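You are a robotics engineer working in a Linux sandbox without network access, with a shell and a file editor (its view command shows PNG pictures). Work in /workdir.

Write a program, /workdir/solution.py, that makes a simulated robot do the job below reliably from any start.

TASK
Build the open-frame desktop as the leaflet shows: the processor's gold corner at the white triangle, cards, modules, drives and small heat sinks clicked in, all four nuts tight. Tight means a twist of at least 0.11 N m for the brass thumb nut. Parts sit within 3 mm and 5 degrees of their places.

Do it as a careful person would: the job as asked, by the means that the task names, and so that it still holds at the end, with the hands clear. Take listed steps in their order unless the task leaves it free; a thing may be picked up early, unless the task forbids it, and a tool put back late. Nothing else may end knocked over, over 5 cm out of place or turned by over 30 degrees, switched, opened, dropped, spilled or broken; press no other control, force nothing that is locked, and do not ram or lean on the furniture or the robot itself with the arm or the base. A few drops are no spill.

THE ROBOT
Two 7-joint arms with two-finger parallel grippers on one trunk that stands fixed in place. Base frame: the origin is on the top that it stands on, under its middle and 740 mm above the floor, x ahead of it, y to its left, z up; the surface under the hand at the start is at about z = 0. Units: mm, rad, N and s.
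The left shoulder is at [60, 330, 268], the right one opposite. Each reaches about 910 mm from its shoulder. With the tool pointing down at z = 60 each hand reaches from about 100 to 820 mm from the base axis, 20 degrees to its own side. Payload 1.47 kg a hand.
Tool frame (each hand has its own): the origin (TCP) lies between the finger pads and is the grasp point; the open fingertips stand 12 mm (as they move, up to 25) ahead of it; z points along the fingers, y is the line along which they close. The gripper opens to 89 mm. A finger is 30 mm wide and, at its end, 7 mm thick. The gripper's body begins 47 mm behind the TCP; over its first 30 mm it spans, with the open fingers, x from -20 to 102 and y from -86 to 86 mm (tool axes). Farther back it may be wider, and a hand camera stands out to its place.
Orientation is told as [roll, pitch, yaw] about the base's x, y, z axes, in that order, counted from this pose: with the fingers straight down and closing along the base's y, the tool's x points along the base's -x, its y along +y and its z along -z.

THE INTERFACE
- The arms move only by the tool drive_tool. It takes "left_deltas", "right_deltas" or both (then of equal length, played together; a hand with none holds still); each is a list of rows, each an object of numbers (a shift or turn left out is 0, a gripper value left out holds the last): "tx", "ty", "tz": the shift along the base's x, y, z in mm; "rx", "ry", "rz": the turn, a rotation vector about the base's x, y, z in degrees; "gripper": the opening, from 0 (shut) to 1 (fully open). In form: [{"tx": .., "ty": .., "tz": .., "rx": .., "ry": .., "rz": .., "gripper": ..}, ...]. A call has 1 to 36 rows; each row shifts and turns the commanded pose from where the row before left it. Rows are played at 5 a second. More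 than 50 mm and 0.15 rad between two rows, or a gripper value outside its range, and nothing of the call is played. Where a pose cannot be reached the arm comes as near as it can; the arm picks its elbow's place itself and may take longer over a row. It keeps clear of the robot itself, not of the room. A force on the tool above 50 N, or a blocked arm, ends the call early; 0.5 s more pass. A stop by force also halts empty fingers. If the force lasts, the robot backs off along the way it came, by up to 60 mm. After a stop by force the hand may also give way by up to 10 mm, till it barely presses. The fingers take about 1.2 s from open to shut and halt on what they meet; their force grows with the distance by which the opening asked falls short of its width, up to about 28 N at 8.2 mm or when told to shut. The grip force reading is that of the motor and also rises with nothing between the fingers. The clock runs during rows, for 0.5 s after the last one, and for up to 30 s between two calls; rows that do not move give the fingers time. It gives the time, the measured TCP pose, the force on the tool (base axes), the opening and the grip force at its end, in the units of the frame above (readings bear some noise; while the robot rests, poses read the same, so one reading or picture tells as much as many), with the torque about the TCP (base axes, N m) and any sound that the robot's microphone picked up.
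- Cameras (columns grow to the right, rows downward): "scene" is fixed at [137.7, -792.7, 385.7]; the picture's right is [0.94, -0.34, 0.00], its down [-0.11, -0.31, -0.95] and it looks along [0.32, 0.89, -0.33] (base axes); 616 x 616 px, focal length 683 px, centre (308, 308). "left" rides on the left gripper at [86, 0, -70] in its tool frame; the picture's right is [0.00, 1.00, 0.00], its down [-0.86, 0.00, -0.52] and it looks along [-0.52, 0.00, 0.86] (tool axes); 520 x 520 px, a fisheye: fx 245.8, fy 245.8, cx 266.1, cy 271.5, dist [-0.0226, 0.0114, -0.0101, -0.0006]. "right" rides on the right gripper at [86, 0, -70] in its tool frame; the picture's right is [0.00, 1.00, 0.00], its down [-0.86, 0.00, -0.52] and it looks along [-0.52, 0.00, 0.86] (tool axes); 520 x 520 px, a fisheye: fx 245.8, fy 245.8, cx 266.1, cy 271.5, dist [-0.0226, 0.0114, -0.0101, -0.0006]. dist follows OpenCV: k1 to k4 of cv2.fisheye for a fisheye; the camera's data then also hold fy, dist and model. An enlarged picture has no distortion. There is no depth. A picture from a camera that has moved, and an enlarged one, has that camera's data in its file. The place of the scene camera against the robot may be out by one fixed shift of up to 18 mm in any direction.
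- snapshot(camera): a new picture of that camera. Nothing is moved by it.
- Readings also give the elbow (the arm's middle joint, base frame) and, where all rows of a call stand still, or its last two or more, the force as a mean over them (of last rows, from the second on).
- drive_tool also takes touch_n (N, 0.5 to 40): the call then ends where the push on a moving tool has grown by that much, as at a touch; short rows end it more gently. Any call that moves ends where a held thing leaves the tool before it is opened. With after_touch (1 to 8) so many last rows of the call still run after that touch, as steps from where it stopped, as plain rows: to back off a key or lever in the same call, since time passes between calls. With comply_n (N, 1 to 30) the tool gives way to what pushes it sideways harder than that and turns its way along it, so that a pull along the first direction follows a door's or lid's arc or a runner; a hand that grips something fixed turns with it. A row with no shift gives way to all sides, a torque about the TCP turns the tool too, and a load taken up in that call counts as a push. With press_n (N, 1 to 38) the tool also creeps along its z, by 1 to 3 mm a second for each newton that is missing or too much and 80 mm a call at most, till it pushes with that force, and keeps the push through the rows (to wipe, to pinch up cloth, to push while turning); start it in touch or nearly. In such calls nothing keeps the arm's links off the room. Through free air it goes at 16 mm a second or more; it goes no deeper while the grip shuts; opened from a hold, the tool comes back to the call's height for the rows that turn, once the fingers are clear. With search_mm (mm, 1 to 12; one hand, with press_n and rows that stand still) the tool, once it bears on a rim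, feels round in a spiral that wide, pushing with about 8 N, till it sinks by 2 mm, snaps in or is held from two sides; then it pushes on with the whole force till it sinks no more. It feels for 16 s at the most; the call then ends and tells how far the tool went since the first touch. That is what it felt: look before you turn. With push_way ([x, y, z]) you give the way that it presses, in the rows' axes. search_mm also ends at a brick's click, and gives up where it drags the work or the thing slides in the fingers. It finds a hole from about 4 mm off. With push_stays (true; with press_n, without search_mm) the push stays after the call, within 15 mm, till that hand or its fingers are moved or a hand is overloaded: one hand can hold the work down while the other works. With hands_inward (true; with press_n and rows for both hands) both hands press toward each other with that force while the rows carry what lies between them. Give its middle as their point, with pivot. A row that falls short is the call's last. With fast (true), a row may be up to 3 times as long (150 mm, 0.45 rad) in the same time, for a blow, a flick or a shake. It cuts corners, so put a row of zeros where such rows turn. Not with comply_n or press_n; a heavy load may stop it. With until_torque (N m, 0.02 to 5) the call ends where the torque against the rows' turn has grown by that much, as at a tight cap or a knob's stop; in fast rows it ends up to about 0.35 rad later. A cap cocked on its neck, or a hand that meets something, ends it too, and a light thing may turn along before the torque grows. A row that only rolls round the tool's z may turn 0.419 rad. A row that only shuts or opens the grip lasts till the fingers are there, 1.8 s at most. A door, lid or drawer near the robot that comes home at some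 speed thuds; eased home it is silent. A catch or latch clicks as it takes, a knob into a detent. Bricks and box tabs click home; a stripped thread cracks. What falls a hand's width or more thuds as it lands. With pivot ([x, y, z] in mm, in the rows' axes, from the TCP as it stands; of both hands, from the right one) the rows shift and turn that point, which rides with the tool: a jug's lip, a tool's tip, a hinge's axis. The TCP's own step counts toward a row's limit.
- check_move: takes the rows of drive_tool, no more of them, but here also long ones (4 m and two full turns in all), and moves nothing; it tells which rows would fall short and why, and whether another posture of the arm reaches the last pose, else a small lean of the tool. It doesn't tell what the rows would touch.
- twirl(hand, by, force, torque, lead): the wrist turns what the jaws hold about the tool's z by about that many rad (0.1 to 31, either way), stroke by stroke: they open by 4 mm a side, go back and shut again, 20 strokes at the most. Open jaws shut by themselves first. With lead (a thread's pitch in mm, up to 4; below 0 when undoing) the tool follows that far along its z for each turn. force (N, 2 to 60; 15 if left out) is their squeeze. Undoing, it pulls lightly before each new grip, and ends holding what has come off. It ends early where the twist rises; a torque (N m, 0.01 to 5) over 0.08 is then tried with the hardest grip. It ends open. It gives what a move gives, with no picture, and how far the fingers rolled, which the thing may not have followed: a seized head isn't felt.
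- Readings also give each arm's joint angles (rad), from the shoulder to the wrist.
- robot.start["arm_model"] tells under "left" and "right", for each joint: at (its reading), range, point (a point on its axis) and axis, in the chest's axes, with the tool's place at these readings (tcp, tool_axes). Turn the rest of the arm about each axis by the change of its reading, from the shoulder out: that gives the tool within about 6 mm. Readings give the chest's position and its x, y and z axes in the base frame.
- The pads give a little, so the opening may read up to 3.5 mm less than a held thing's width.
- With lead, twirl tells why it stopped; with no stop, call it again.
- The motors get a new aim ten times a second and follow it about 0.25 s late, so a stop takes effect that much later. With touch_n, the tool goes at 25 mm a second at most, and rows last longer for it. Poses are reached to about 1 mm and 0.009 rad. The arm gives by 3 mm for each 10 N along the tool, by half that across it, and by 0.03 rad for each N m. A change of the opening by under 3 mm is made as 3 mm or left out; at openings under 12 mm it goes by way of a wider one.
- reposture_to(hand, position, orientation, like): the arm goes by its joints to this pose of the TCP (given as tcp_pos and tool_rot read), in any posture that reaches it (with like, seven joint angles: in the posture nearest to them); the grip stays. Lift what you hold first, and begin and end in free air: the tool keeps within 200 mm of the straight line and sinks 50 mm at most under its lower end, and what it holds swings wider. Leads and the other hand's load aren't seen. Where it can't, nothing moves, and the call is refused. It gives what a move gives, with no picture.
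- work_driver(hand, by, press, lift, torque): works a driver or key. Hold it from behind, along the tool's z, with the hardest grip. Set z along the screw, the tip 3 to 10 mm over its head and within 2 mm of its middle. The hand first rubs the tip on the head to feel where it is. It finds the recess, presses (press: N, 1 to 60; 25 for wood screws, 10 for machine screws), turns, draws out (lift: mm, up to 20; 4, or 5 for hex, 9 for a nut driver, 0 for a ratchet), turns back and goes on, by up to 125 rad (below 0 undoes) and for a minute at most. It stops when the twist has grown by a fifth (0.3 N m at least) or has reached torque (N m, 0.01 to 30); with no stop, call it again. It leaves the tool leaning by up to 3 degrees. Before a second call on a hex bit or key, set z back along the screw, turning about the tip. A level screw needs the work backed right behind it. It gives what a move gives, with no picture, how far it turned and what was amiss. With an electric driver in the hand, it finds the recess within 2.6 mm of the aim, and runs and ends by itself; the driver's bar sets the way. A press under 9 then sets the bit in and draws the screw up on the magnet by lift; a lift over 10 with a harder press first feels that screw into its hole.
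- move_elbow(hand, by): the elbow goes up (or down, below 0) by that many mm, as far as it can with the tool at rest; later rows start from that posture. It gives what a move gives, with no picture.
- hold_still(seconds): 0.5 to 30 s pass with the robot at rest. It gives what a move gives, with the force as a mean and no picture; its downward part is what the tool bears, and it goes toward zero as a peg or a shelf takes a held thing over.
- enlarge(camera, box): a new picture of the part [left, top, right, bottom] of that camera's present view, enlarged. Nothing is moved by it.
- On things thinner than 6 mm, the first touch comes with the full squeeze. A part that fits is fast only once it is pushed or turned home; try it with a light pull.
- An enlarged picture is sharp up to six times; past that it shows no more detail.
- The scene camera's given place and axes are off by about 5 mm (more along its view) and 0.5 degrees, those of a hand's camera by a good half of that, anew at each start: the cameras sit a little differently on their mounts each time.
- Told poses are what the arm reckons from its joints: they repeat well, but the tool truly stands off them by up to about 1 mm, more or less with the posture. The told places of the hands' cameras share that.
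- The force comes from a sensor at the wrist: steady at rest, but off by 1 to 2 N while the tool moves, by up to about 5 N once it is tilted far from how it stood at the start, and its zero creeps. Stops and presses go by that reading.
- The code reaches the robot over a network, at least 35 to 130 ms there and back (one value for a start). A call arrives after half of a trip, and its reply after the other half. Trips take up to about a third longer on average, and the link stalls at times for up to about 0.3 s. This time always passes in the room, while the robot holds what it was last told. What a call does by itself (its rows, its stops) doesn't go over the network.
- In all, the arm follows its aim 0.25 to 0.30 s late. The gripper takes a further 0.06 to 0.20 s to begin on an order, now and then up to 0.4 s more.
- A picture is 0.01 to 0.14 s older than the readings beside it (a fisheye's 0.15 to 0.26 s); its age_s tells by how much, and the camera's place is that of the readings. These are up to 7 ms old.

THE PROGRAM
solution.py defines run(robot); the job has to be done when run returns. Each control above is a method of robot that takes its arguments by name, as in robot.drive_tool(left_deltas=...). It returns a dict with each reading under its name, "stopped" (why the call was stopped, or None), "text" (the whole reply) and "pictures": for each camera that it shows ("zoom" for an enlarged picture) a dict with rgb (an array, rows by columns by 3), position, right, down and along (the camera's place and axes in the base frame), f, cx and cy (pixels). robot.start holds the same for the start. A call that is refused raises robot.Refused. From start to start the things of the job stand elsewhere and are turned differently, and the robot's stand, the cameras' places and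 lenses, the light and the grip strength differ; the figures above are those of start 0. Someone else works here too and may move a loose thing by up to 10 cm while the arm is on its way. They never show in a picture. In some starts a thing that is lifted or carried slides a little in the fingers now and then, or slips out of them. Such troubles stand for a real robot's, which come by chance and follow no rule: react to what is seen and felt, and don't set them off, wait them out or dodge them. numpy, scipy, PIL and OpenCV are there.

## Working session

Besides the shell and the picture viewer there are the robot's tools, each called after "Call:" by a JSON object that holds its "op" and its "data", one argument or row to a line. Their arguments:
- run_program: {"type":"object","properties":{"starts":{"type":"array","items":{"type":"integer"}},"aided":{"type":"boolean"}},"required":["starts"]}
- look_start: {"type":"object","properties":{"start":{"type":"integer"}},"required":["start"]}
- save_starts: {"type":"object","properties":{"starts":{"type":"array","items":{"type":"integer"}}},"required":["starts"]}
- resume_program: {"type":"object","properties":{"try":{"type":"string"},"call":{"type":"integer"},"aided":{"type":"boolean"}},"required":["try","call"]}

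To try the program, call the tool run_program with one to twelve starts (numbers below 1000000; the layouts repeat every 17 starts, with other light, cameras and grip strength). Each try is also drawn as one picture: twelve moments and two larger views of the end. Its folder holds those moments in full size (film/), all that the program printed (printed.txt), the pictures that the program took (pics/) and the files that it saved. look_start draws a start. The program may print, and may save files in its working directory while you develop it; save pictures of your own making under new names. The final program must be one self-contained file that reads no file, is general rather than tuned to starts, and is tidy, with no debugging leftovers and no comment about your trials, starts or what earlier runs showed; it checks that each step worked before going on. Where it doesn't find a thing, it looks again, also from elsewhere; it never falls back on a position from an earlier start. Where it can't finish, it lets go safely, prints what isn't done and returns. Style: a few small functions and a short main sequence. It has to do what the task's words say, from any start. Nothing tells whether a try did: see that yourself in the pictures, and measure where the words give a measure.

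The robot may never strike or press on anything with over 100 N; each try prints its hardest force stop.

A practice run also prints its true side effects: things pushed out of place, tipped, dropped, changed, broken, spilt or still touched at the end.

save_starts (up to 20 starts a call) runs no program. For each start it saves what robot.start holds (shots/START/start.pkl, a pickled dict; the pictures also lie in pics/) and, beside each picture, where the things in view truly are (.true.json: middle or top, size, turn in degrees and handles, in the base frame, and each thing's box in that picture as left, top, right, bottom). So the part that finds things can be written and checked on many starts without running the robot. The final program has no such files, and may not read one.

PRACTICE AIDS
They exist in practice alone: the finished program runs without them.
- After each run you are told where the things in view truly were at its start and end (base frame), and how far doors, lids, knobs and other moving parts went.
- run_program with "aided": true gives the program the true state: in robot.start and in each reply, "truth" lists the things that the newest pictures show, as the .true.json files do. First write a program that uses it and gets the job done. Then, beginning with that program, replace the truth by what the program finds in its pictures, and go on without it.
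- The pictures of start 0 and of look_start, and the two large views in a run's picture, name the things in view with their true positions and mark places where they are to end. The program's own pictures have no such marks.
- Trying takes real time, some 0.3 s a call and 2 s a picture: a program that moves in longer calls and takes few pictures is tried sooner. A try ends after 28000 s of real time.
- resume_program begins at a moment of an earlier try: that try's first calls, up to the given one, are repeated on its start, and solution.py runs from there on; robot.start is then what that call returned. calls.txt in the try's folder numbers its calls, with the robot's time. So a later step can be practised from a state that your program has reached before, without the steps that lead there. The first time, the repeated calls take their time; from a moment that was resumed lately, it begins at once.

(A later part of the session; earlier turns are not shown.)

```bash
cd /workdir; cat src/b_shapes.py src/c_vision.py
```

```text
# ---------------------------------------------------------------- shapes

# Colours as they show beside the table's blue: red, green, blue, then how far hue and brightness may differ.
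COLOURS = {"table": (95, 122, 150, 0.06, 0.4), "grey": (128, 138, 144, 0.07, 0.42), "black": (24, 29, 34, 0.08, 0.45),
           "white": (180, 185, 186, 0.08, 0.42), "dark": (48, 56, 64, 0.07, 0.5), "green": (34, 86, 54, 0.17, 0.42),
           "gold": (180, 155, 50, 0.22, 0.5), "brass": (112, 90, 30, 0.24, 0.5), "yellow": (100, 95, 26, 0.22, 0.5),
           "red": (145, 32, 29, 0.3, 0.5), "blue": (24, 64, 140, 0.2, 0.5), "orange": (215, 130, 48, 0.2, 0.45),
           "teal": (42, 160, 165, 0.2, 0.45), "purple": (125, 70, 178, 0.18, 0.45), "steel": (85, 95, 104, 0.08, 0.9),
           "ochre": (118, 102, 42, 0.26, 0.55), "any": (110, 120, 125, 0.6, 1.0)}
PALETTE = np.array(list(COLOURS.values()))


def prism(colour, outline, low, high, axis=2):
    """A convex outline drawn out along an axis: its colour and its two rings of corners."""
    return colour, np.array([np.roll(np.c_[outline, np.full(len(outline), h)], axis + 1, 1) for h in (low, high)], float)


def box(colour, x0, x1, y0, y1, z0, z1):
    return prism(colour, [(x0, y0), (x1, y0), (x1, y1), (x0, y1)], z0, z1)


def block(colour, x, y, x_size, y_size, z0, z1):
    return box(colour, x - x_size / 2, x + x_size / 2, y - y_size / 2, y + y_size / 2, z0, z1)


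def rod(colour, u, v, radius, low, high, axis=2):
    return prism(colour, ring((u, v, 0), 1.01 * radius, 16)[:, :2], low, high, axis)


def moved(solids, place):
    return [(colour, placed(place, rings)) for colour, rings in solids]


def bounds(solids):
    """Boxes round the solids, but for mere markings."""
    return Boxes.of(np.c_[rings.min((0, 1)), rings.max((0, 1))].ravel() for _, rings in solids
                    if np.ptp(rings, axis=(0, 1)).min() > 0.6)


class Shape:
    """Convex solids, with points spread over their edges and faces."""

    def __init__(self, solids):
        self.solids = solids
        self.corners = np.vstack([rings.reshape(-1, 3) for _, rings in solids])
        self.low, self.high = self.corners.min(0), self.corners.max(0)
        self.middle, self.radius = (self.low + self.high) / 2, np.linalg.norm(self.high - self.low) / 2
        self.faces, self.first_faces, colours = [], [], []
        for colour, (low, high) in solids:
            self.first_faces.append(len(self.faces))
            self.faces += [low, high] + list(np.stack([low, np.roll(low, 1, 0), np.roll(high, 1, 0), high], 1))
            colours += [list(COLOURS).index(colour)] * (len(low) + 2)
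        self.colours = np.array(colours)
        self.owners = np.searchsorted(self.first_faces, np.arange(len(colours)), "right") - 1
        normals = unit(np.array([np.cross(face[1] - face[0], face[2] - face[0]) for face in self.faces]))
        middles = np.array([face.mean(0) for face in self.faces])
        outward = middles - np.array([rings.mean((0, 1)) for _, rings in solids])[self.owners]
        self.normals = normals * np.sign((normals * outward).sum(1))[:, None]
        self.offsets = (self.normals * middles).sum(1)

    def depth_inside(self, points):
        return -np.maximum.reduceat(points @ self.normals.T - self.offsets, self.first_faces, 1).min(1)

    @cached_property
    def edges(self):
        """Points on the edges, and the edges' directions."""
        ends = np.concatenate([np.stack(pair, 1) for _, (low, high) in self.solids for pair in
                               ((low, np.roll(low, 1, 0)), (high, np.roll(high, 1, 0)), (low, high))])
        shares = np.concatenate([np.repeat((1, 1, 4 / max(4, len(low))), len(low)) for _, (low, _) in self.solids])
        lengths = np.linalg.norm(ends[:, 1] - ends[:, 0], axis=1) * shares
        marks = np.arange(0.3, lengths.sum(), max(np.sqrt(self.radius) / 6, lengths.sum() / 6000))
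        which = np.searchsorted(np.cumsum(lengths), marks)
        along = unit(ends[which, 1] - ends[which, 0])
        points = ends[which, 1] - along * ((np.cumsum(lengths)[which] - marks) / shares[which])[:, None]
        free = self.depth_inside(points) < 0.02
        return points[free], along[free]

    @cached_property
    def skin(self):
        """Points spread evenly over the open surface, and the faces that they lie on."""
        fans = [(k, face[0], face[i], face[i + 1]) for k, face in enumerate(self.faces) for i in range(1, len(face) - 1)]
        faces, a, b, c = (np.array(column) for column in zip(*fans))
        areas = np.linalg.norm(np.cross(b - a, c - a), axis=1)
        which = RNG.choice(len(fans), 2500, p=areas / areas.sum())
        points = (RNG.dirichlet((1, 1, 1), len(which))[..., None] * np.stack([a, b, c], 1)[which]).sum(1)
        free = np.all([self.depth_inside(points + lift * self.normals[faces[which]]) < 0 for lift in (0.3, 2.5)], 0)
        return points[free], faces[which][free]

    def cast(self, origin, rays):
        """How far rays from the origin go till they meet the shape, and the faces that they meet."""
        depths, faces = np.full(len(rays), np.inf), np.zeros(len(rays), int)
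        slabs = (np.array([self.low, self.high])[:, None] - origin) / (rays + 1e-12)
        near = np.flatnonzero(slabs.min(0).max(1) <= slabs.max(0).min(1) + 0.01)
        if len(near):
            rates = self.normals.astype(np.float32) @ rays[near].T.astype(np.float32) + np.float32(1e-12)
            steps = (self.offsets - self.normals @ origin).astype(np.float32)[:, None] / rates
            entries = np.where(rates < 0, steps, np.float32(-1))
            entry = np.maximum.reduceat(entries, self.first_faces)
            leave = np.minimum.reduceat(np.where(rates > 0, steps, np.float32(1e9)), self.first_faces)
            entry[(entry > leave) | (entry < 0)] = np.inf
            depths[near] = entry.min(0)
            faces[near] = ((entries == entry.min(0)) & (self.owners[:, None] == entry.argmin(0))).argmax(0)
        return depths, faces
# ---------------------------------------------------------------- pictures

CAMERA_IN_TOOL = pose((86, 0, -70), -31.1 * DEG * Y) @ pose(turn=np.pi / 2 * Z)
STEPS = np.arange(-14, 15)  # where a picture is read across an expected edge


def pixels_of(lens, points):
    """Where points, given in a camera's axes, show in its picture."""
    if "dist" in lens:
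        off_axis = np.linalg.norm(points[..., :2], axis=-1, keepdims=True)
        angle = np.arctan2(off_axis, points[..., 2:])
        flat = unit(points[..., :2]) * angle * np.polyval(np.r_[lens["dist"][::-1], 1], angle ** 2)
    else:
        flat = points[..., :2] / np.maximum(points[..., 2:], 1e-3)
    return flat * lens["f"] + [lens["cx"] - 0.5, lens["cy"] - 0.5]


def tones(rgb):
    """Two measures of hue and one of brightness."""
    red, green, blue = np.moveaxis(np.log(np.maximum(rgb, 0) + 18), -1, 0)
    return np.stack([red - green, blue - green, (red + green + blue) / 3], -1)


def likeness(rgb, colours):
    """How like the palette's colours the given ones are, from 0 to 1."""
    seen, palette = tones(rgb), PALETTE[colours]
    offset = seen - tones(palette[..., :3] * (rgb.sum(-1) / palette[..., :3].sum(-1))[..., None])
    offset[..., 2] = seen[..., 2] - tones(palette[..., :3])[..., 2]
    return np.exp(-((offset / palette[..., [3, 3, 4]]) ** 2).sum(-1) / 2)


def table_gains(rgb, slack):
    """The gains of red, green and blue that bring the table, where it shows, to its colour."""
    small = cv2.resize(rgb.astype(np.float32), (52, 52), interpolation=cv2.INTER_AREA).reshape(-1, 3)
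    off_hue = np.linalg.norm((tones(small) - tones(PALETTE[0, :3]))[:, :2], axis=1)
    table = small[(off_hue < slack) & (small.min(1) > 35) & (small.max(1) < 250)]
    return 1.1 * PALETTE[0, :3] / np.median(table[table[:, 1] >= np.median(table[:, 1])], 0) if len(table) > 200 else np.ones(3)


def tint_of(rgb):
    """The gains that take a camera's colour cast out, from a picture that shows much of the table."""
    tint = np.ones(3)
    for slack in (0.14, 0.1, 0.07):
        tint = tint * table_gains(rgb * tint, slack)
    return tint / tint[1]


class View:
    """A picture with the pose of its camera and the things that ride with it."""

    def __init__(self, picture, mount, tint, riders):
        self.rgb, self.mount, self.riders = picture["rgb"], mount, riders
        self.lens = {key: picture[key] for key in ("f", "cx", "cy", "dist") if key in picture}
        told = pose_of_axes(*(picture[key] for key in ("position", "right", "down", "along")))
        self.told = pose(told[:3, 3], turn_of(told))
        self.gains = tint * table_gains(self.rgb * tint, 0.08)[1]

    @property
    def camera(self):
        return self.told @ self.mount

    def pixels(self, points):
        return pixels_of(self.lens, placed(inv(self.camera), points))

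    def shows(self, points, border=3):
        pixels = self.pixels(points)
        return ((pixels > border) & (pixels < len(self.rgb) - 1 - border)).all(-1)

    def rays(self, pixels):
        flat = (pixels - [self.lens["cx"] - 0.5, self.lens["cy"] - 0.5]) / self.lens["f"]
        if "dist" in self.lens:
            angles = np.linspace(0, 1.5, 100)
            bent = angles * np.polyval(np.r_[self.lens["dist"][::-1], 1], angles ** 2)
            flat = unit(flat) * np.tan(np.interp(np.linalg.norm(flat, axis=1, keepdims=True), bent, angles))
        return turned(self.camera, unit(np.c_[flat, np.ones(len(flat))]))

    def colours(self, pixels, blur=0.7):
        """The balanced colours at a table of pixels."""
        image = cv2.GaussianBlur(self.rgb.astype(np.float32), (0, 0), blur)
        pixels = pixels.astype(np.float32)
        return cv2.remap(image, pixels[..., 0], pixels[..., 1], cv2.INTER_LINEAR, borderMode=cv2.BORDER_REPLICATE) * self.gains

    def hits(self, rays, things):
        """The depth, colour and normal of what the rays meet first among (shape, pose) pairs."""
        depths, colours, normals = np.full(len(rays), 1e4), np.full(len(rays), -1), np.zeros((len(rays), 3))
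        for shape, place in list(things) + self.riders:
            depth, faces = shape.cast(placed(inv(place), self.camera[:3, 3]), rays @ place[:3, :3])
            nearer = depth < depths
            depths[nearer], colours[nearer] = depth[nearer], shape.colours[faces[nearer]]
            normals[nearer] = turned(place, shape.normals[faces[nearer]])
        return depths, colours, normals

    def sees(self, points, things):
        seen = self.shows(points)
        sight = points[seen] - self.camera[:3, 3]
        seen[seen] = self.hits(unit(sight), things)[0] > np.linalg.norm(sight, axis=1) - 0.3
        return seen


@dataclass
class Trace:
    """Points on the edges that a view should show, and the edges that its picture has across each of them."""
    points: np.ndarray
    across: np.ndarray  # in pixels per step
    weights: np.ndarray
    places: np.ndarray  # in steps
    strengths: np.ndarray


def trace(view, shape, place, others, grain, limit):
    """Reads the picture across the shape's edges, in steps of about grain mm."""
    things = [(shape, place)] + others
    points, along = placed(place, shape.edges[0]), turned(place, shape.edges[1])
    chosen = RNG.permutation(np.flatnonzero(view.shows(points)))[:3 * limit]
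    chosen = chosen[view.sees(points[chosen], things)]
    points, along = points[chosen], along[chosen]
    pixels = view.pixels(points)
    tangents = view.pixels(points + 0.01 * along) - pixels
    scale = view.lens["f"] / np.linalg.norm(placed(place, shape.middle) - view.camera[:3, 3])
    weights = np.minimum(1, np.linalg.norm(tangents, axis=1) * 100 / scale)
    tangents = unit(tangents)
    across = tangents[:, ::-1] * [1, -1]
    (depth_a, colour_a, normal_a), (depth_b, colour_b, normal_b) = (
        view.hits(view.rays(pixels + side * across), things) for side in (-0.8, 0.8))
    crease, jump = (normal_a * normal_b).sum(1) < 0.8, np.abs(depth_a - depth_b) > 4
    weights *= np.where(colour_a != colour_b, 1, 0.4 * (crease | jump))
    kept = np.flatnonzero(weights > 0.1)[:limit]
    if len(kept) == 0:
        return None
    step = max(0.6, grain * scale)
    line = pixels[kept, None] + step * STEPS[:, None] * across[kept, None]
    rgb = view.colours(np.vstack([line + 1.5 * step * k * tangents[kept, None] for k in (-1, 0, 1)]), 0.8 * step)
    rgb = rgb.reshape(3, len(kept), -1, 3).mean(0)
    slope = np.linalg.norm(np.gradient(rgb, axis=1), axis=2)
    before, here, after = slope[:, 1:-3], slope[:, 2:-2], slope[:, 3:-1]
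    places = STEPS[2:-2] + np.clip((after - before) / (2 * np.maximum(2 * here - before - after, 1e-6)), -0.5, 0.5)
    contrast = np.linalg.norm(rgb[:, 4:] - rgb[:, :-4], axis=2) / (25 + (rgb[:, 4:] + rgb[:, :-4]).mean(2) / 2)
    strengths = (here >= before) * (here > after) * contrast ** 2 / (contrast ** 2 + 0.2 ** 2)
    for colour, side in ((colour_a[kept, None], rgb[:, :-4]), (colour_b[kept, None], rgb[:, 4:])):
        strengths *= np.where(colour < 0, 1, 0.45 + 0.55 * likeness(side, colour) ** 0.25)
    lighter = tones(PALETTE[colour_b, :3])[:, 2] - tones(PALETTE[colour_a, :3])[:, 2]
    marking = (~crease & ~jump & (np.abs(lighter) > 0.45))[kept, None]
    strengths[marking & (lighter[kept, None] * (rgb[:, 4:] - rgb[:, :-4]).sum(2) < 0)] *= 0.2
    return Trace(points[kept], across[kept] / step, weights[kept], places, strengths)


def align(rates, traces, offset, tries):
    """The change, in standard deviations, that lays the traces' points on edges; and the share that then lies on one."""
    weights, places, strengths = (np.concatenate([getattr(t, key) for t in traces]) for key in ("weights", "places", "strengths"))
    change = np.zeros(rates.shape[1])
    nearness = strengths @ np.exp(-np.subtract.outer(STEPS[2:-2], STEPS) ** 2 / 3) / (1 + strengths.sum(1, keepdims=True) / 8)
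    reach = np.minimum(1, 5 / np.sqrt((rates ** 2).mean(0) + 1e-9))
    for width in (1, 0.5, 0.3, 0.15) if tries else ():
        changes = change + width * reach * RNG.normal(size=(tries, len(change))) * (np.arange(tries) > 0)[:, None]
        steps = np.clip(np.rint(changes @ rates.T), STEPS[0], STEPS[-1]).astype(int) - STEPS[0]
        scores = nearness[np.arange(len(weights)), steps] @ weights / weights.sum()
        change = changes[np.argmax(scores - 0.002 * ((changes + offset) ** 2).sum(1))]
    for width in (2, 1.6, 1.3, 1.1, 1, 1, 1, 1):
        pull = strengths * np.exp(-((places - (rates @ change)[:, None]) / width) ** 2 / 2)
        trust = weights * pull.sum(1) / (pull.sum(1) + 0.25) * min(1, 100 / weights.sum())
        aims = (pull * places).sum(1) / (pull.sum(1) + 1e-9)
        change = np.linalg.solve(rates.T * trust @ rates + np.eye(len(change)), rates.T @ (trust * aims) - offset)
    return change, weights @ np.minimum(1, 1.6 * pull.sum(1)) / weights.sum()


def colour_match(shape, place, views, others):
    """The share of the shape's visible surface that has its colour in the views."""
    points, faces = (values[:500] for values in shape.skin)
    points, match, total = placed(place, points), 0, 1e-9
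    for view in views:
        seen = view.sees(points, [(shape, place)] + others)
        if seen.any():
            facing = np.abs((turned(place, shape.normals[faces[seen]]) * unit(points[seen] - view.camera[:3, 3])).sum(1))
            match += facing @ likeness(view.colours(view.pixels(points[seen])[None])[0], shape.colours[faces[seen]]) ** 0.25
            total += facing.sum()
    return match / total


def fit(shape, guess, views, spread, others=(), axes=np.eye(4), mount_spread=np.zeros(6), finest=0.0, stretch=0.0):
    """Lays the shape's edges on those in the views. Gives its pose and how well it fits, from 0 to 1.

    spread tells how far the guess may be out, along and about the given axes, and stretch how far its size may be, as a share.
    Each view may be a little out too; with a mount_spread the mount that the views share is corrected in place.
    """
    others, basis = list(others), np.kron(np.eye(2), axes[:3, :3]) * spread
    centred, mount = guess @ pose(shape.middle), views[0].mount.copy()
    slack = 0.0015 if len(views) > 1 else 0
    views = [copy.copy(view) for view in views]
    told = [view.told for view in views]
    zooms = [stretch * placed(inv(view.camera), centred[:3, 3]) for view in views]

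    def arranged(state):
        if np.any(mount_spread):
            views[0].mount[:] = mount @ nudged(np.eye(4), state[6:12] * mount_spread)
        for view, was, zoom, slip in zip(views, told, zooms, state[12:].reshape(-1, 3)):
            view.told = was @ pose(slip[2] * zoom, np.r_[slip[:2] * slack, 0])
        return nudged(centred, basis @ state[:6]) @ pose(-shape.middle)

    state, support = np.zeros(12 + 3 * len(views)), 0
    grain = (np.max(spread[:3]) + np.max(spread[3:]) * shape.radius / 2 + np.max(mount_spread)) / 6
    pixel = min(np.linalg.norm(centred[:3, 3] - view.camera[:3, 3]) / view.lens["f"] for view in views)
    finest = max(finest, 0.6 * pixel, 0.12)
    grains = np.geomspace(max(grain, finest), finest, 2 + int(np.log2(max(grain / finest, 1))))
    for grain in grains:
        place, traces, rates = arranged(state), [], []
        for k, view in enumerate(views):
            found = trace(view, shape, place, others, grain, 250 if grain > finest else 700)
            if found is not None:
                local = placed(inv(view.camera), found.points)
                slopes = np.stack([pixels_of(view.lens, local + 0.01 * axis) - pixels_of(view.lens, local) for axis in np.eye(3)], 1)
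                slopes = 100 * (slopes * found.across[:, None]).sum(2)
                outer, of_camera = turned(view.camera, slopes), -np.c_[slopes, np.cross(local, slopes)]
                rate = np.zeros((len(local), len(state)))
                rate[:, :6] = np.c_[outer, np.cross(found.points - placed(place, shape.middle), outer)] @ basis
                rate[:, 6:12] = of_camera * mount_spread
                rate[:, 12 + 3 * k:15 + 3 * k] = np.c_[of_camera[:, 3:5] * slack, of_camera[:, :3] @ zooms[k]]
                traces.append(found)
                rates.append(rate)
        if sum(found.weights.sum() for found in traces) < 8:
            return guess, 0.0
        change, support = align(np.vstack(rates), traces, state, 300 if grain > finest else 0)
        state += change
    place = arranged(state)
    return place, support * colour_match(shape, place, views, others)


def clue_maps(view, shape, known, under):
    """Half-size maps of how much each pixel speaks for the ground, for each of the shape's colours and, last, for an edge."""
    rgb = cv2.pyrDown(view.rgb).astype(np.float32) * view.gains
    grid = np.stack(np.meshgrid(*[np.arange(2.5, len(view.rgb), 6)] * 2), -1)
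    rays = view.rays(grid.reshape(-1, 2))
    (depth, taken, _), (ground_depth, ground, _) = view.hits(rays, known), view.hits(rays, under)
    taken, ground = (cv2.resize(layer.reshape(grid.shape[:2]).astype(np.uint8), rgb.shape[:2], interpolation=cv2.INTER_NEAREST)
                     for layer in ((taken >= 0) & (depth <= ground_depth), ground.clip(0)))
    slope = np.linalg.norm(np.concatenate(np.gradient(np.log(rgb + 40), axis=(0, 1)), 2), axis=2)
    bare = np.maximum(likeness(rgb, 0), likeness(rgb, ground)) ** 0.4 / (1 + (cv2.blur(slope, (3, 3)) / 0.12) ** 4)
    maps = np.zeros((len(PALETTE) + 1,) + rgb.shape[:2], np.float32)
    for colour in set(shape.colours):
        like = likeness(rgb, colour) ** 0.5
        maps[colour] = np.clip(np.log((like + 0.02) / (like.mean() + 0.05)), -1.5, 1.5) + 0.5 - bare
    maps[0] = bare - 0.8
    edges = slope ** 2 / (slope ** 2 + 0.15 ** 2)
    maps[-1] = cv2.GaussianBlur(edges, (0, 0), 1) - 0.5 * cv2.GaussianBlur(edges, (0, 0), 6)
    taken[[0, -1]] = taken[:, [0, -1]] = 1
    maps[:, taken > 0] = 0
    return maps


def clue_points(shape, rest):
    """Points on the faces that show in a rest, on the ground round it and on the edges; their normals, and their maps."""
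    def open_above(points):
        above = placed(inv(rest), 1e4 * Z)
        return shape.cast(above, unit(points - above))[0] > np.linalg.norm(points - above, axis=1) - 1

    (points, faces), edges = shape.skin, RNG.permutation(shape.edges[0])[:400]
    odds = open_above(points + 2 * shape.normals[faces]) * (0.25 + turned(rest, shape.normals[faces])[:, 2].clip(0))
    odds /= np.sqrt(np.bincount(shape.colours[faces], odds) + 1)[shape.colours[faces]]
    shown, edges = RNG.choice(len(faces), 110, p=odds / odds.sum()), edges[open_above(edges)][:60]
    corners, outward = placed(rest, shape.corners), ring(0, 1, 32)
    sides = ConvexHull(corners[:, :2] - corners[:, :2].mean(0)).equations
    rates = outward[:, :2] @ sides[:, :2].T / (6 - sides[:, 2])
    halo = np.r_[corners[:, :2].mean(0), corners[:, 2].min()] + outward / rates.max(1)[:, None]
    facing = unit(np.c_[sides[rates.argmax(1), :2], np.full(32, 0.2)])
    return (np.vstack([points[shown], placed(inv(rest), halo), edges]).astype(np.float32),
            np.vstack([shape.normals[faces[shown]], turned(inv(rest), facing)]),
            np.r_[shape.colours[faces[shown]], np.zeros(32, int), np.full(len(edges), -1)])


def clue_scores(shape, points, normals, layers, places, views, maps):
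    """A quick, rough measure of how well the shape fits the views at each of many places."""
    scores, counts = np.zeros(len(places)), np.zeros(len(places))
    for view, layer_maps in zip(views, maps):
        shown = view.shows(placed(places, shape.middle), 20)
        in_camera = (inv(view.camera) @ places[shown]).astype(np.float32)
        pixels = np.clip(pixels_of(view.lens, placed(in_camera, points)) / 2 + 0.5, 0, layer_maps.shape[1] - 1).astype(int)
        clues = layer_maps[layers, pixels[..., 1], pixels[..., 0]]
        sight = np.einsum("nji,nj->ni", in_camera[:, :3, :3], unit(in_camera[:, :3, 3]))
        facing = np.maximum(0, -sight @ normals.T)
        for group, weight in ((np.flatnonzero(layers > 0), 1), (np.flatnonzero(layers == 0), 2)):
            scores[shown] += weight * (clues[:, group] * facing[:, group]).sum(1) / (facing[:, group].sum(1) + len(group) / 40)
        scores[shown] += 3 * clues[:, layers < 0].mean(1)
        counts += shown
    return scores / (counts + 0.1)


def likely_spots(shape, layers, views, maps, height, around, radius, count):
    """Many spots near around, most of them where the views show the shape's colours and edges."""
    shares = np.r_[np.bincount(layers[layers > 0], minlength=len(PALETTE)) / (layers > 0).sum(), 2]
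    spots = np.c_[RNG.uniform(-radius, radius, (5 * count, 2)) + around[:2], np.full(5 * count, height)]
    odds = np.full(len(spots), 1e-6)
    for view, layer_maps in zip(views, maps):
        size = 1 + shape.radius * view.lens["f"] / view.camera[2, 3] / 6
        likely = cv2.GaussianBlur(np.maximum(np.tensordot(shares, np.maximum(layer_maps, -0.3), 1), 0), (0, 0), size)
        shown = view.shows(spots)
        columns, rows = (view.pixels(spots[shown]) / 2).astype(int).T
        odds[shown] = np.maximum(odds[shown], likely[rows, columns] ** 2)
    return spots[RNG.choice(len(spots), count, p=odds / odds.sum()), :2]


def hunt(shape, rests, views, around, radius, known=(), under=(), lean=0.0, floors=(0, 0), spin=np.pi, credit=lambda places: 1):
    """Searches the table near around for a shape that lies in one of its rests. Gives (pose, quality) pairs, the best first.

    known things hide what lies behind them, and the shape may lie on those under it, with its lowest corner between floors.
    credit tells how well places are possible, from 0 to 1.
    """
    maps, hopes = [clue_maps(view, shape, known, under) for view in views], []
    hull, count = shape.corners[ConvexHull(shape.corners).vertices], int(np.clip(100 * radius, 6000, 24000))
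    for rest in rests:
        points, normals, layers = clue_points(shape, rest)
        middle = points[layers != 0].mean(0)

        def places_of(states):
            places = pose(states[:, :3], states[:, 3:] * [1, 1, 0]) @ pose(turn=states[:, 3:] * Z) @ rest
            places[:, 2, 3] = np.clip(states[:, 2], *floors) - turned(places, hull - middle)[..., 2].min(1)
            return places @ pose(-middle)

        height = np.mean(floors) - turned(rest, hull - middle)[:, 2].min()
        states = np.c_[likely_spots(shape, layers, views, maps, height, around, radius, count),
                       RNG.uniform((floors[0], -lean / 2, -lean / 2, -spin), (floors[1], lean / 2, lean / 2, spin), (count, 4))]
        jitter = np.array([shape.radius / 8, shape.radius / 8, np.ptp(floors) / 2, lean / 2, lean / 2, spin / 16])
        for keep in (80, 50, 30, 20, 14, 10, 7):
            scores = clue_scores(shape, points, normals, layers, places_of(states), views, maps)
            best = peaks(states, scores, max(shape.radius / 3, radius / 40), 2 * keep)
            scores = scores[best] + credit(places_of(states[best])) - 1
            order = np.argsort(-scores)[:keep]
            scores, best = scores[order], states[best[order]]
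            states = np.repeat(best, 50, 0)
            states += jitter * RNG.normal(size=states.shape) * RNG.random((len(states), 1)) * (np.arange(len(states)) % 50 > 0)[:, None]
            jitter *= 0.75
        hopes += zip(scores, places_of(best))
    spread = np.array([2.5, 2.5, 0.3 + np.ptp(floors) / 4, 0.003 + lean / 3, 0.003 + lean / 3, 0.06])

    def fitted(place, wider=1.0):
        place, quality = fit(shape, place, showing(views, placed(place, shape.middle)), spread * [wider, wider, 1, 1, 1, wider ** 0.5],
                             [*known, *under], finest=0.35)
        return place, quality * credit(place)

    finds = [fitted(place) for _, place in sorted(hopes, key=lambda hope: -hope[0])[:7]]
    for wider in (5, 3, 4, 2):
        finds.append(fitted(best_of(finds)[0], wider))
    return sorted(finds, key=lambda found: -found[1])


def peaks(states, scores, apart, count):
    """The best states that differ in place or turn."""
    best, scores = [], scores.copy()
    while len(best) < count and scores.max() > -99:
        best.append(scores.argmax())
        offsets = states - states[best[-1]]
        scores[(np.hypot(*offsets.T[:2]) < apart) & (np.cos(offsets[:, 5]) > 0.85)] = -99
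    return np.array(best)


def best_of(finds):
    return max(finds, key=lambda found: found[1])


def showing(views, point):
    """The few views that show a point best."""
    ranked = sorted(views, key=lambda view: np.abs(view.pixels(point) - len(view.rgb) / 2).max())
    return ranked[:1] + [view for view in ranked[1:3] if view.shows(point, 20)]


def table_edge(views, axis, start):
    """How far beyond start the table's blue reaches along the base's x or y."""
    along, across = np.meshgrid(np.arange(start, 860.0), np.arange(250, 680, 5) if axis else np.arange(-350, 650, 8))
    points = np.stack([across, along, 0 * along] if axis else [along, across, 0 * along], -1)
    blue = np.zeros(along.shape, bool)
    for view in views:
        rgb = view.colours(view.pixels(points))
        blue |= view.shows(points) & (likeness(rgb * 122 / (rgb[..., 1:2] + 1), 0) > 0.05) & (rgb[..., 2] > 50)
    share = np.convolve(blue.mean(0), np.ones(5) / 5, "same")
    drop = share[:-45] - np.lib.stride_tricks.sliding_window_view(share[6:], 40).max(1)
    return along[0, np.argmax(drop) + 3]
```

```bash
cd /workdir; cat src/f_models.py src/g_parts.py src/h_bench.py
```

```text
# ---------------------------------------------------------------- the things of the job
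# The frame's x points to the drive bays and its y to the ports. A part's origin is the middle of what goes into its seat.

#<FRAME
BOARD = 20
SOCKET = np.array([-3, 25])
STUDS = list(itertools.product((-25, 25), repeat=2))
# Colour, middle, size and height above the board.
SLOTS = {"memory 1": ("black", -66, 25, 7, 138.5, 7), "memory 2": ("black", 60, 25, 7, 138.5, 7),
         "graphics": ("blue", -118, 35, 7.1, 89.6, 10), "network": ("white", -162, 35, 7.1, 39.6, 10),
         "power": ("white", 56, -88, 15.6, 56.6, 10), "flash": ("black", -78, -88, 6.8, 25.5, 6.5),
         "coin": ("black", -142, -88, 8.7, 25.5, 10), "chipset": ("grey", -4, -88, 27.8, 27.8, 2.5),
         "regulator": ("grey", -3, 80, 49.8, 9.8, 2.3)}
BAYS = {"orange": (131, -30), "teal": (131, 15), "purple": (131, 60)}
FRAME = ([box("white", -175, 175, -130, 130, 0, 10), block("green", -48, 0, 244, 244, BOARD - 1.6, BOARD),
          block("black", *SOCKET, 43, 43, BOARD, BOARD + 3.8), block("gold", *SOCKET, 32.1, 32.1, BOARD, BOARD + 4),
          box("black", 92, 170, -46, 76, 10, 12), box("steel", -168, -104, 103, 111, BOARD, BOARD + 11.5)]
         + [block(colour, x, y, x_size, y_size, BOARD, BOARD + top) for colour, x, y, x_size, y_size, top in SLOTS.values()]
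         + [block("black", x, y, 76.5, 16, 12, 38.4) for x, y in BAYS.values()]
         + [box("steel", x0, x1, 104, 124, BOARD, BOARD + top) for x0, x1, top in
            ((-78, -61, 28), (-56, -40, 16), (-34, -4, 12), (2, 20, 30), (27, 42, 16))]
         + [block("black", x, y, size, size, BOARD, BOARD + 0.5) for x, y, size in
            ((-134, 60, 8), (-134, 30, 10), (-110, -85, 14), (-42, -65, 8), (-42, -105, 10))])
FRAME_BODY = bounds(FRAME) + Boxes.of([(x, x, y, y, BOARD, 78, 2.5) for x, y in SOCKET + STUDS]
                                      + [(-110, -90, -60, 95, BOARD, BOARD + 8), (-40, 40, -60, -30, BOARD, BOARD + 8)])
#>
#<LEAFLET
LEAFLET = [prism("white", [(0, 0), (262, 150), (0, 150)], -212, 212, 1)]
LEAFLET_BODY = Boxes.of([(0, 80, -215, 215, -40, 302, 6)]).at(pose(turn=np.arctan2(150, 262) * Y))
#>
#<PARTS_RACK
DRIVE_HOLDERS = {"orange": (132, 40, 8), "teal": (132, 85, 8), "purple": (132, -5, 8)}
MEMORY_HOLDERS = {"memory 2": (44, 0, 8), "memory 1": (0, 0, 8)}
PARTS_RACK = ([box("grey", -58, 179, -29, 109, 0, 8), block("grey", 0, 0, 22, 22, 8, 18), block("grey", 55, 70, 15.6, 56.6, 8, 18),
               block("grey", 10, 75, 13, 23, 8, 28), block("grey", -35, 74, 8.7, 25.5, 8, 18)]
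              + [block("grey", x, y, 76.5, 16, 8, 30) for x, y, _ in DRIVE_HOLDERS.values()])
#>
#<CARD_RACK
CARD_RACK = ([box("grey", -119, 68, -83.5, 83.5, 0, 8), block("grey", -54.4, -10, 7, 89.6, 8, 17.5),
              block("grey", -101.4, -11.4, 7, 39.6, 8, 17.5), block("grey", -101, 53, 12, 11, 8, 18),
              block("grey", -101.4, -38, 8, 8, 8, 45)] + [block("grey", x, -63, 3, 8, 8, 45) for x in (-57, -37)]
             + [block("grey", x, 0, 7, 138.5, 8, 14) for x in (0, 44)]
             + [block("grey", x, y, 13, 8, 8, 35) for x in (0, 44) for y in (-62, 62)])
#>
#<PROCESSOR
PROCESSOR = [block("green", 0, 0, P(37.5), P(37.5), 0, P(1.6)), block("grey", 0, 0, P(31.2), P(31.2), 1.6, 4.9),
             prism("gold", [(P(-14.4), P(-14.4)), (0, P(-14.4)), (P(-14.4), 0)], 4.9, 5)]
#>
#<CHIPSET_SINK
CHIPSET_SINK = ([block("black", 0, 0, 34, 34, 0, 2), block("brass", 0, 0, 34, 34, 2, 13.9)]
                + [block("gold", x, y, 3, 3, 13.9, 14) for x, y in itertools.product(np.linspace(-15.5, 15.5, 7), repeat=2)])
#>
#<REGULATOR_SINK
REGULATOR_SINK = ([block("black", 0, 0, 56, 16, 0, P(5.3))]
                  + [block("black", x, y, 3, 3, 5, 22) for x in np.linspace(-26.5, 26.5, 11) for y in (-6.5, 0, 6.5)])
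#>
#<COOLER
PINS = [*itertools.product(np.linspace(-28.5, 28.5, 13), np.linspace(-17.5, 17.5, 8)),
        *itertools.product(np.linspace(-17.5, 17.5, 8), (-28.5, -23, 23, 28.5))]
COOLER = ([block("grey", 0, 0, 60, 60, 0, 5), block("steel", 0, 0, 60, 38, 5, 25.9), block("steel", 0, 0, 38, 60, 5, 25.9)]
          + [block("white", x, y, 2.9, 2.9, 25.9, 26) for x, y in PINS] + [rod("black", x, y, 2.3, 5, 5.1) for x, y in STUDS])
#>
#<FAN
FAN = ([block("dark", 0, 0, 60, 60, 0, 15), rod("steel", 0, 0, 28.5, 15, 15.05), rod("white", 0, 0, 12.3, 15, 15.1)]
       + [rod("black", x, y, 2.3, 15, 15.1) for x, y in STUDS])
#>
#<NUT
NUT = [rod("ochre", 0, 0, P(4.5), 0, 3), rod("ochre", 0, 0, P(8.6), P(3), 11), rod("any", 0, 0, P(2.1), 11, 11.1)]
#>
#<MEMORY
MEMORY = [block("black", 0, 0, 1.4, 133, 0, 8), block("red", 0, 0, P(6.5), P(132), 8, P(36))]
#>
#<POWER
POWER = ([block("white", 0, 0, P(10), P(51), 0, P(12)), block("yellow", 0, 0, 1.6, P(51.8), 12, P(41.8))]
         + [block("dark", 0, y * 17, P(12.6), P(10.5), P(28.3), P(39.5)) for y in (-1, 0, 1)]
         + [rod("any", y * 17, P(20), P(3.8), -6.5, 6.5, 0) for y in (-1, 0, 1)])
#>
#<FLASH
FLASH = [block("black", 0, 0, 1.4, 20, 0, 8), block("blue", 0, 0, P(6.2), P(22.8), 8, P(44))]
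#>
#<COIN
COIN = [rod("grey", 0, 10, 10, -1.6, 1.6, 0)]
#>
#<NETWORK
BRACKET = [box("steel", -2.7, 15.2, 82, 83, 10, 72), box("steel", -2.7, 15.2, 83, 92.5, 71, 72)]
NETWORK = BRACKET + [block("gold", 0, 0, 1.7, 32, 1.2, 5.4), block("green", 0, 0, 1.6, 33.8, 0, 10),
                     box("green", -0.8, 0.8, -30, 82, 10, 62), box("black", 0.8, 9.8, 0, 24, 24, 48),
                     box("grey", 0.8, 14, 60.5, 82, 18, 34), box("grey", 0.8, 14, 60.5, 82, 40, 56)]
GRAPHICS = BRACKET + [block("gold", 0, 0, 1.7, 82, 1.2, 5.4), block("black", 0, 0, 1.6, 83.8, 0, 10),
                      box("black", -0.8, 0.8, -66, 82, 10, 62), box("dark", 0.8, 14.6, -62, 70, 12.3, 59.7),
                      box("grey", 0.8, 8, -62, 70, 59.7, 60), rod("steel", 2, 36, 22.3, 14.6, 14.7, 0),
                      rod("dark", 2, 36, 9.8, 14.6, 14.8, 0)]
#>
#<DRIVE
DRIVE_CAP = [(89.5, 34.3), (104.5, 34.3), (106, 32.9), (106, -32.9), (104.5, -34.3), (89.5, -34.3)]


def drive(colour):
    return [block("dark", 0, 0, 70, 9.6, 0, 91), block("white", 0, 0, 59, 9.8, 31, 67), block(colour, 0, 0, 59, 9.8, 67, 82),
            prism(colour, DRIVE_CAP, -5.8, 5.8, 1)]
#>
class Thing:
    """Something on the table. It may rest on, or be held by, a base that it moves with."""

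    def __init__(self, name, solids, body=None):
        self.name, self.shape, self.body = name, Shape(solids), bounds(solids) if body is None else body
        self.base = self.local = None

    def put(self, place, base=None):
        self.base, self.local = base, place if base is None else inv(base.place) @ place

    @property
    def place(self):
        return self.local if self.base is None else self.base.place @ self.local

    @property
    def middle(self):
        return placed(self.place, self.shape.middle)

    def outline(self, margin=0.0):
        """The corners of a box round the thing."""
        return placed(self.place, np.array(list(itertools.product(*zip(self.shape.low - margin, self.shape.high + margin)))))


UPRIGHT = [np.eye(4)]
ON_EITHER_FACE = [pose(turn=side * np.pi / 2 * Y) for side in (1, -1)]
ON_A_FACE = ON_EITHER_FACE[:1]
ON_ITS_SIDE = [pose(turn=np.pi / 2 * X)]
TUMBLED = UPRIGHT + ON_EITHER_FACE + [pose(turn=quarters * np.pi / 2 * X) for quarters in (1, 2, 3)]
SLACK = 4.0  # how far each open finger stands off what it is to grip


@dataclass
class Grips:
    """Ways to hold a part: the tool's poses in the part's axes, the widths between the fingers, and how poor each is."""
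    tools: np.ndarray
    widths: np.ndarray
    costs: np.ndarray

    def __getitem__(self, which):
        return Grips(self.tools[which], self.widths[which], self.costs[which])

    def clearance(self, place, scene, slack=SLACK, spare=0.0):
        gaps = np.zeros(len(self.widths))
        for width in np.unique(self.widths):
            same = self.widths == width
            gaps[same] = hand_boxes(width + 2 * spare, slack).at(place @ self.tools[same]).clearance(scene, 5)
        return gaps


def grips_on(pinch, middle):
    """The tool's pose, the width and the cost of many grips on two opposite faces."""
    axis, low, high = pinch[0], np.array(pinch[1::2]), np.array(pinch[2::2])
    (closing, u, v), size, centre = np.roll(np.eye(3), -axis, 0), high - low, (low + high) / 2
    shares = np.linspace(-0.5, 0.5, 21)
    face = (shares[:, None, None] * u + shares[:, None] * v).reshape(-1, 3) * size
    for angle, offset in itertools.product(np.arange(0, 360, 15) * DEG, np.arange(-56, 57, 8)):
        z = np.cos(angle) * u + np.sin(angle) * v
        x = np.cross(closing, z)
        under = face[np.abs(face @ x - offset) < 15]
        for depth in (3, 6, 8, 11, 15, 22, 30) if len(under) > 40 else ():
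            tip = (under @ z).min() + depth
            touched = under[under @ z < tip]
            spread = np.sqrt(touched.var(0).sum()) + 0.1
            lever = np.linalg.norm(np.cross(centre + touched.mean(0) - middle, closing))
            cost = (8 + lever) / (6 * spread) + 2 / depth + abs(touched.mean(0) @ x - offset) / 15
            if cost < 3:
                for side in (1, -1):
                    origin = centre + offset * x + (tip - fingertip(size[axis])) * z
                    yield pose_of_axes(origin, side * x, side * closing, z), size[axis], cost


class Part(Thing):
    """A thing to be built in.

    seat is its place on the frame, where it fits in so many turns about the upright and goes in by depth.
    pinches are boxes whose opposite faces the fingers may grip: the axis across them, then x0, x1, y0, y1, z0, z1.
    It may be lying in those rests, or be at home: on that rack, at that place.
    """
    most_lean = 50 * DEG  # of the hand that sets it in
    rolls = ()  # by which that hand then turns

    def __init__(self, name, solids, seat, turns, depth, pinches, lying=(), home=None, clicks=True):
        super().__init__(name, solids)
        self.seats = pose(seat) @ pose(turn=np.arange(turns)[:, None] * 2 * np.pi / turns * Z)
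        self.depth, self.pinches, self.lying, self.home, self.clicks = depth, pinches, list(lying), home, clicks
        self.stretch = 0.003 + 0.5 / self.shape.radius
        self.strayed = self.done = False

    @property
    def entered(self):
        """The height above its seat under which the part is surely past the rim."""
        return max(1.5, self.depth / 3)

    @cached_property
    def grips(self):
        found = [grip for pinch in self.pinches for grip in grips_on(pinch, self.shape.skin[0].mean(0))]
        grips = Grips(*map(np.array, zip(*found)))
        return grips[grips.clearance(np.eye(4), self.body, spare=0.6) > 0.2]


class Nut(Part):
    most_lean, rolls, entered = 5 * DEG, (1.5, 3.0), 7.0


class Rack(Thing):
    """A rack, which is known by the coloured parts that stand in it."""

    def __init__(self, name, solids, stock):
        super().__init__(name, solids)
        stock = [solid for solids, holder in stock for solid in moved(solids, pose(holder))]
        self.stock, self.stocked = Shape(stock), Shape(solids + stock)


def slot(name, height=BOARD + 4):
    return (*SLOTS[name][1:3], height)


def across_both(x, y, z0, z1):
    return [(axis, -x, x, -y, y, z0, z1) for axis in (0, 1)]


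BRACKET_PINCH = (2, -2.7, 15.2, 76, 83, 10, 72)


def leaflet_steps(parts_rack, card_rack):
    """The parts, step by step as the leaflet has them."""
    return [
        [Part("processor", PROCESSOR, (*SOCKET, BOARD + 5), 1, 4, across_both(15.3, 15.3, 1.6, 4.9),
              home=(parts_rack, (0, 0, 18)), clicks=False)],
        [Part("chipset heat sink", CHIPSET_SINK, slot("chipset", BOARD + 2), 4, 3, across_both(17, 17, 0, 14)),
         Part("regulator heat sink", REGULATOR_SINK, slot("regulator", BOARD + 2), 2, 3,
              across_both(28, 8, 0, 22) + [(2, -28, 28, -8, 8, 0, 22)], ON_ITS_SIDE)],
        [Part("processor cooler", COOLER, (*SOCKET, BOARD + 10), 2, 50, across_both(30, 30, 0, 26), clicks=False)],
        [Part("cooler fan", FAN, (*SOCKET, BOARD + 36), 4, 24, across_both(30, 30, 0, 15), clicks=False)],
        [Nut("thumb nut", NUT, (*(SOCKET + stud), BOARD + 51), 12, 9, across_both(8.8, 8.8, 3, 11), clicks=False) for stud in STUDS],
        [Part("memory stick", MEMORY, slot(name), 2, 3, [(0, -3.3, 3.3, -66, 66, 8, 36), (2, -0.7, 0.7, -66, 66, 0, 36)],
              ON_A_FACE, (card_rack, holder)) for name, holder in MEMORY_HOLDERS.items()],
        [Part("power module", POWER, slot("power"), 2, 6,
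              [(0, -6.5, 6.5, -22, 22, 16, 39.5), (1, -0.8, 0.8, -26, 26, 12, 42), (1, -5, 5, -25.5, 25.5, 0, 12),
               (2, -5, 5, -26, 26, 0, 42)], ON_A_FACE, (parts_rack, (55, 70, 8))),
         Part("flash module", FLASH, slot("flash"), 2, 3.5, across_both(3.1, 11.4, 8, 44), ON_A_FACE, (parts_rack, (10, 75, 8))),
         Part("coin cell", COIN, slot("coin"), 2, 6,
              [(0, -1.6, 1.6, -7, 7, 3, 17), (1, -1.6, 1.6, -10, 10, 7, 13), (2, -1.6, 1.6, -3, 3, 0, 20)], ON_A_FACE, (parts_rack, (-35, 74, 8)))],
        [Part("network card", NETWORK, slot("network"), 1, 6,
              [(0, -0.8, 0.8, -30, 60, 10, 62), (0, -0.8, 9.8, 0, 24, 24, 48), (1, 0.8, 9.8, 0, 24, 24, 48),
               (2, 0.8, 9.8, 0, 24, 24, 48), (2, -0.8, 0.8, 20, 80, 10, 62), (2, -0.8, 0.8, -15, 15, 0, 62),
               (1, -0.8, 0.8, -17, 17, 0, 10), (2, 0.8, 14, 60.5, 82, 18, 56), (1, 0.8, 14, 60.5, 83, 18, 56),
               BRACKET_PINCH], ON_EITHER_FACE, (card_rack, (-101.3, -11.2, 8))),
         Part("graphics card", GRAPHICS, slot("graphics"), 1, 6,
              [(0, -0.8, 14.6, -62, 70, 12, 60), (2, -0.8, 0.8, -40, 40, 0, 62), (2, 0.8, 14.6, -62, 70, 12.3, 60),
               (2, -0.8, 0.8, 44, 80, 10, 62), BRACKET_PINCH], ON_EITHER_FACE, (card_rack, (-54.3, -10, 8)))],
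        [Part(colour + " disk drive", drive(colour), (*BAYS[colour], 18), 2, 20.5,
              [(1, -35, 35, -5.8, 5.8, 60, 106), (0, -34.8, 34.8, -5, 5, 20, 106)], ON_ITS_SIDE, (parts_rack, holder))
         for colour, holder in DRIVE_HOLDERS.items()]]
# ---------------------------------------------------------------- the bench

class Bench:
    """The two arms, the room and the things in it."""

    def __init__(self, robot):
        self.arms = left, right = Arm(robot, "left"), Arm(robot, "right")
        left.other, right.other = right, left
        self.frame, self.leaflet = Thing("frame", FRAME, FRAME_BODY), Thing("leaflet", LEAFLET, LEAFLET_BODY)
        self.racks = (Rack("parts rack", PARTS_RACK, [(drive(colour), holder) for colour, holder in DRIVE_HOLDERS.items()]),
                      Rack("card rack", CARD_RACK, [(MEMORY, holder) for holder in MEMORY_HOLDERS.values()]))
        self.steps = leaflet_steps(*self.racks)
        self.parts = [part for step in self.steps for part in step]
        self.set_walls(680, table_edge([left.first_view], 1, 420) - 8)
        self.unknown = Boxes.of([(150, 900, -900, 900, 0, 115), (500, 900, -300, 500, 0, 270), (-200, 150, -900, 900, 0, 60)])

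    def set_walls(self, back, left):
        self.back, self.left = back, left
        self.room = Boxes.of(TRUNK + [(-400, 1000, -900, 900, -200, 0), (back, 1000, -900, 900, 0, 1200),
                                      (-400, 1000, left, 1000, 0, 1200), (-400, 130, left - 25, left, 260, 1200)])
        self.walls = Shape([box("grey", back, 1200, -1200, 1200, -1, 800), box("grey", -1200, 1200, left, 1200, -1, 800),
                            box("grey", -1200, -40, -1200, 1200, -1, 0), rod("grey", 0, 0, 52, 0, 150)]
                           + [rod("white", *arm.foot[:2], 66, 0, 150) for arm in self.arms])

    def found(self, *without):
        things = self.frame, self.leaflet, *self.racks, *self.parts
        return [thing for thing in things if thing.local is not None and thing not in without]

    def sights(self, *without):
        return [(thing.shape, thing.place) for thing in self.found(*without)]

    def bodies(self, *without):
        return sum((thing.body.at(thing.place) for thing in self.found(*without)), self.room)

    def scene(self, arm, *without, parked=False):
        """All that the arm must keep clear of, with the other arm where it is or parked."""
        return self.bodies(arm.held, *without) + self.unknown + arm.other.boxes(PARKED if parked else arm.other.joints)

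    def park(self, arm):
        arm.travel(PARKED, self.scene(arm))

    def go(self, arm, joints):
        """Takes an arm to a posture, with the other one out of the way."""
        self.park(arm.other)
        arm.travel(joints, self.scene(arm))

    def look(self, points, distance, unlike=(), heading=None, arms=None):
        """A view of the points, by the nearest arm that can get one."""
        target = points.mean(0)
        for arm in arms or sorted(self.arms, key=lambda arm: np.linalg.norm(arm.foot - target)):
            with contextlib.suppress(Trouble):
                self.go(arm, arm.viewpoint(target, distance, self.scene(arm, parked=True), unlike, heading))
                return arm.look_at(points)
        raise Trouble(f"no camera gets a view of {np.round(target)}")
```

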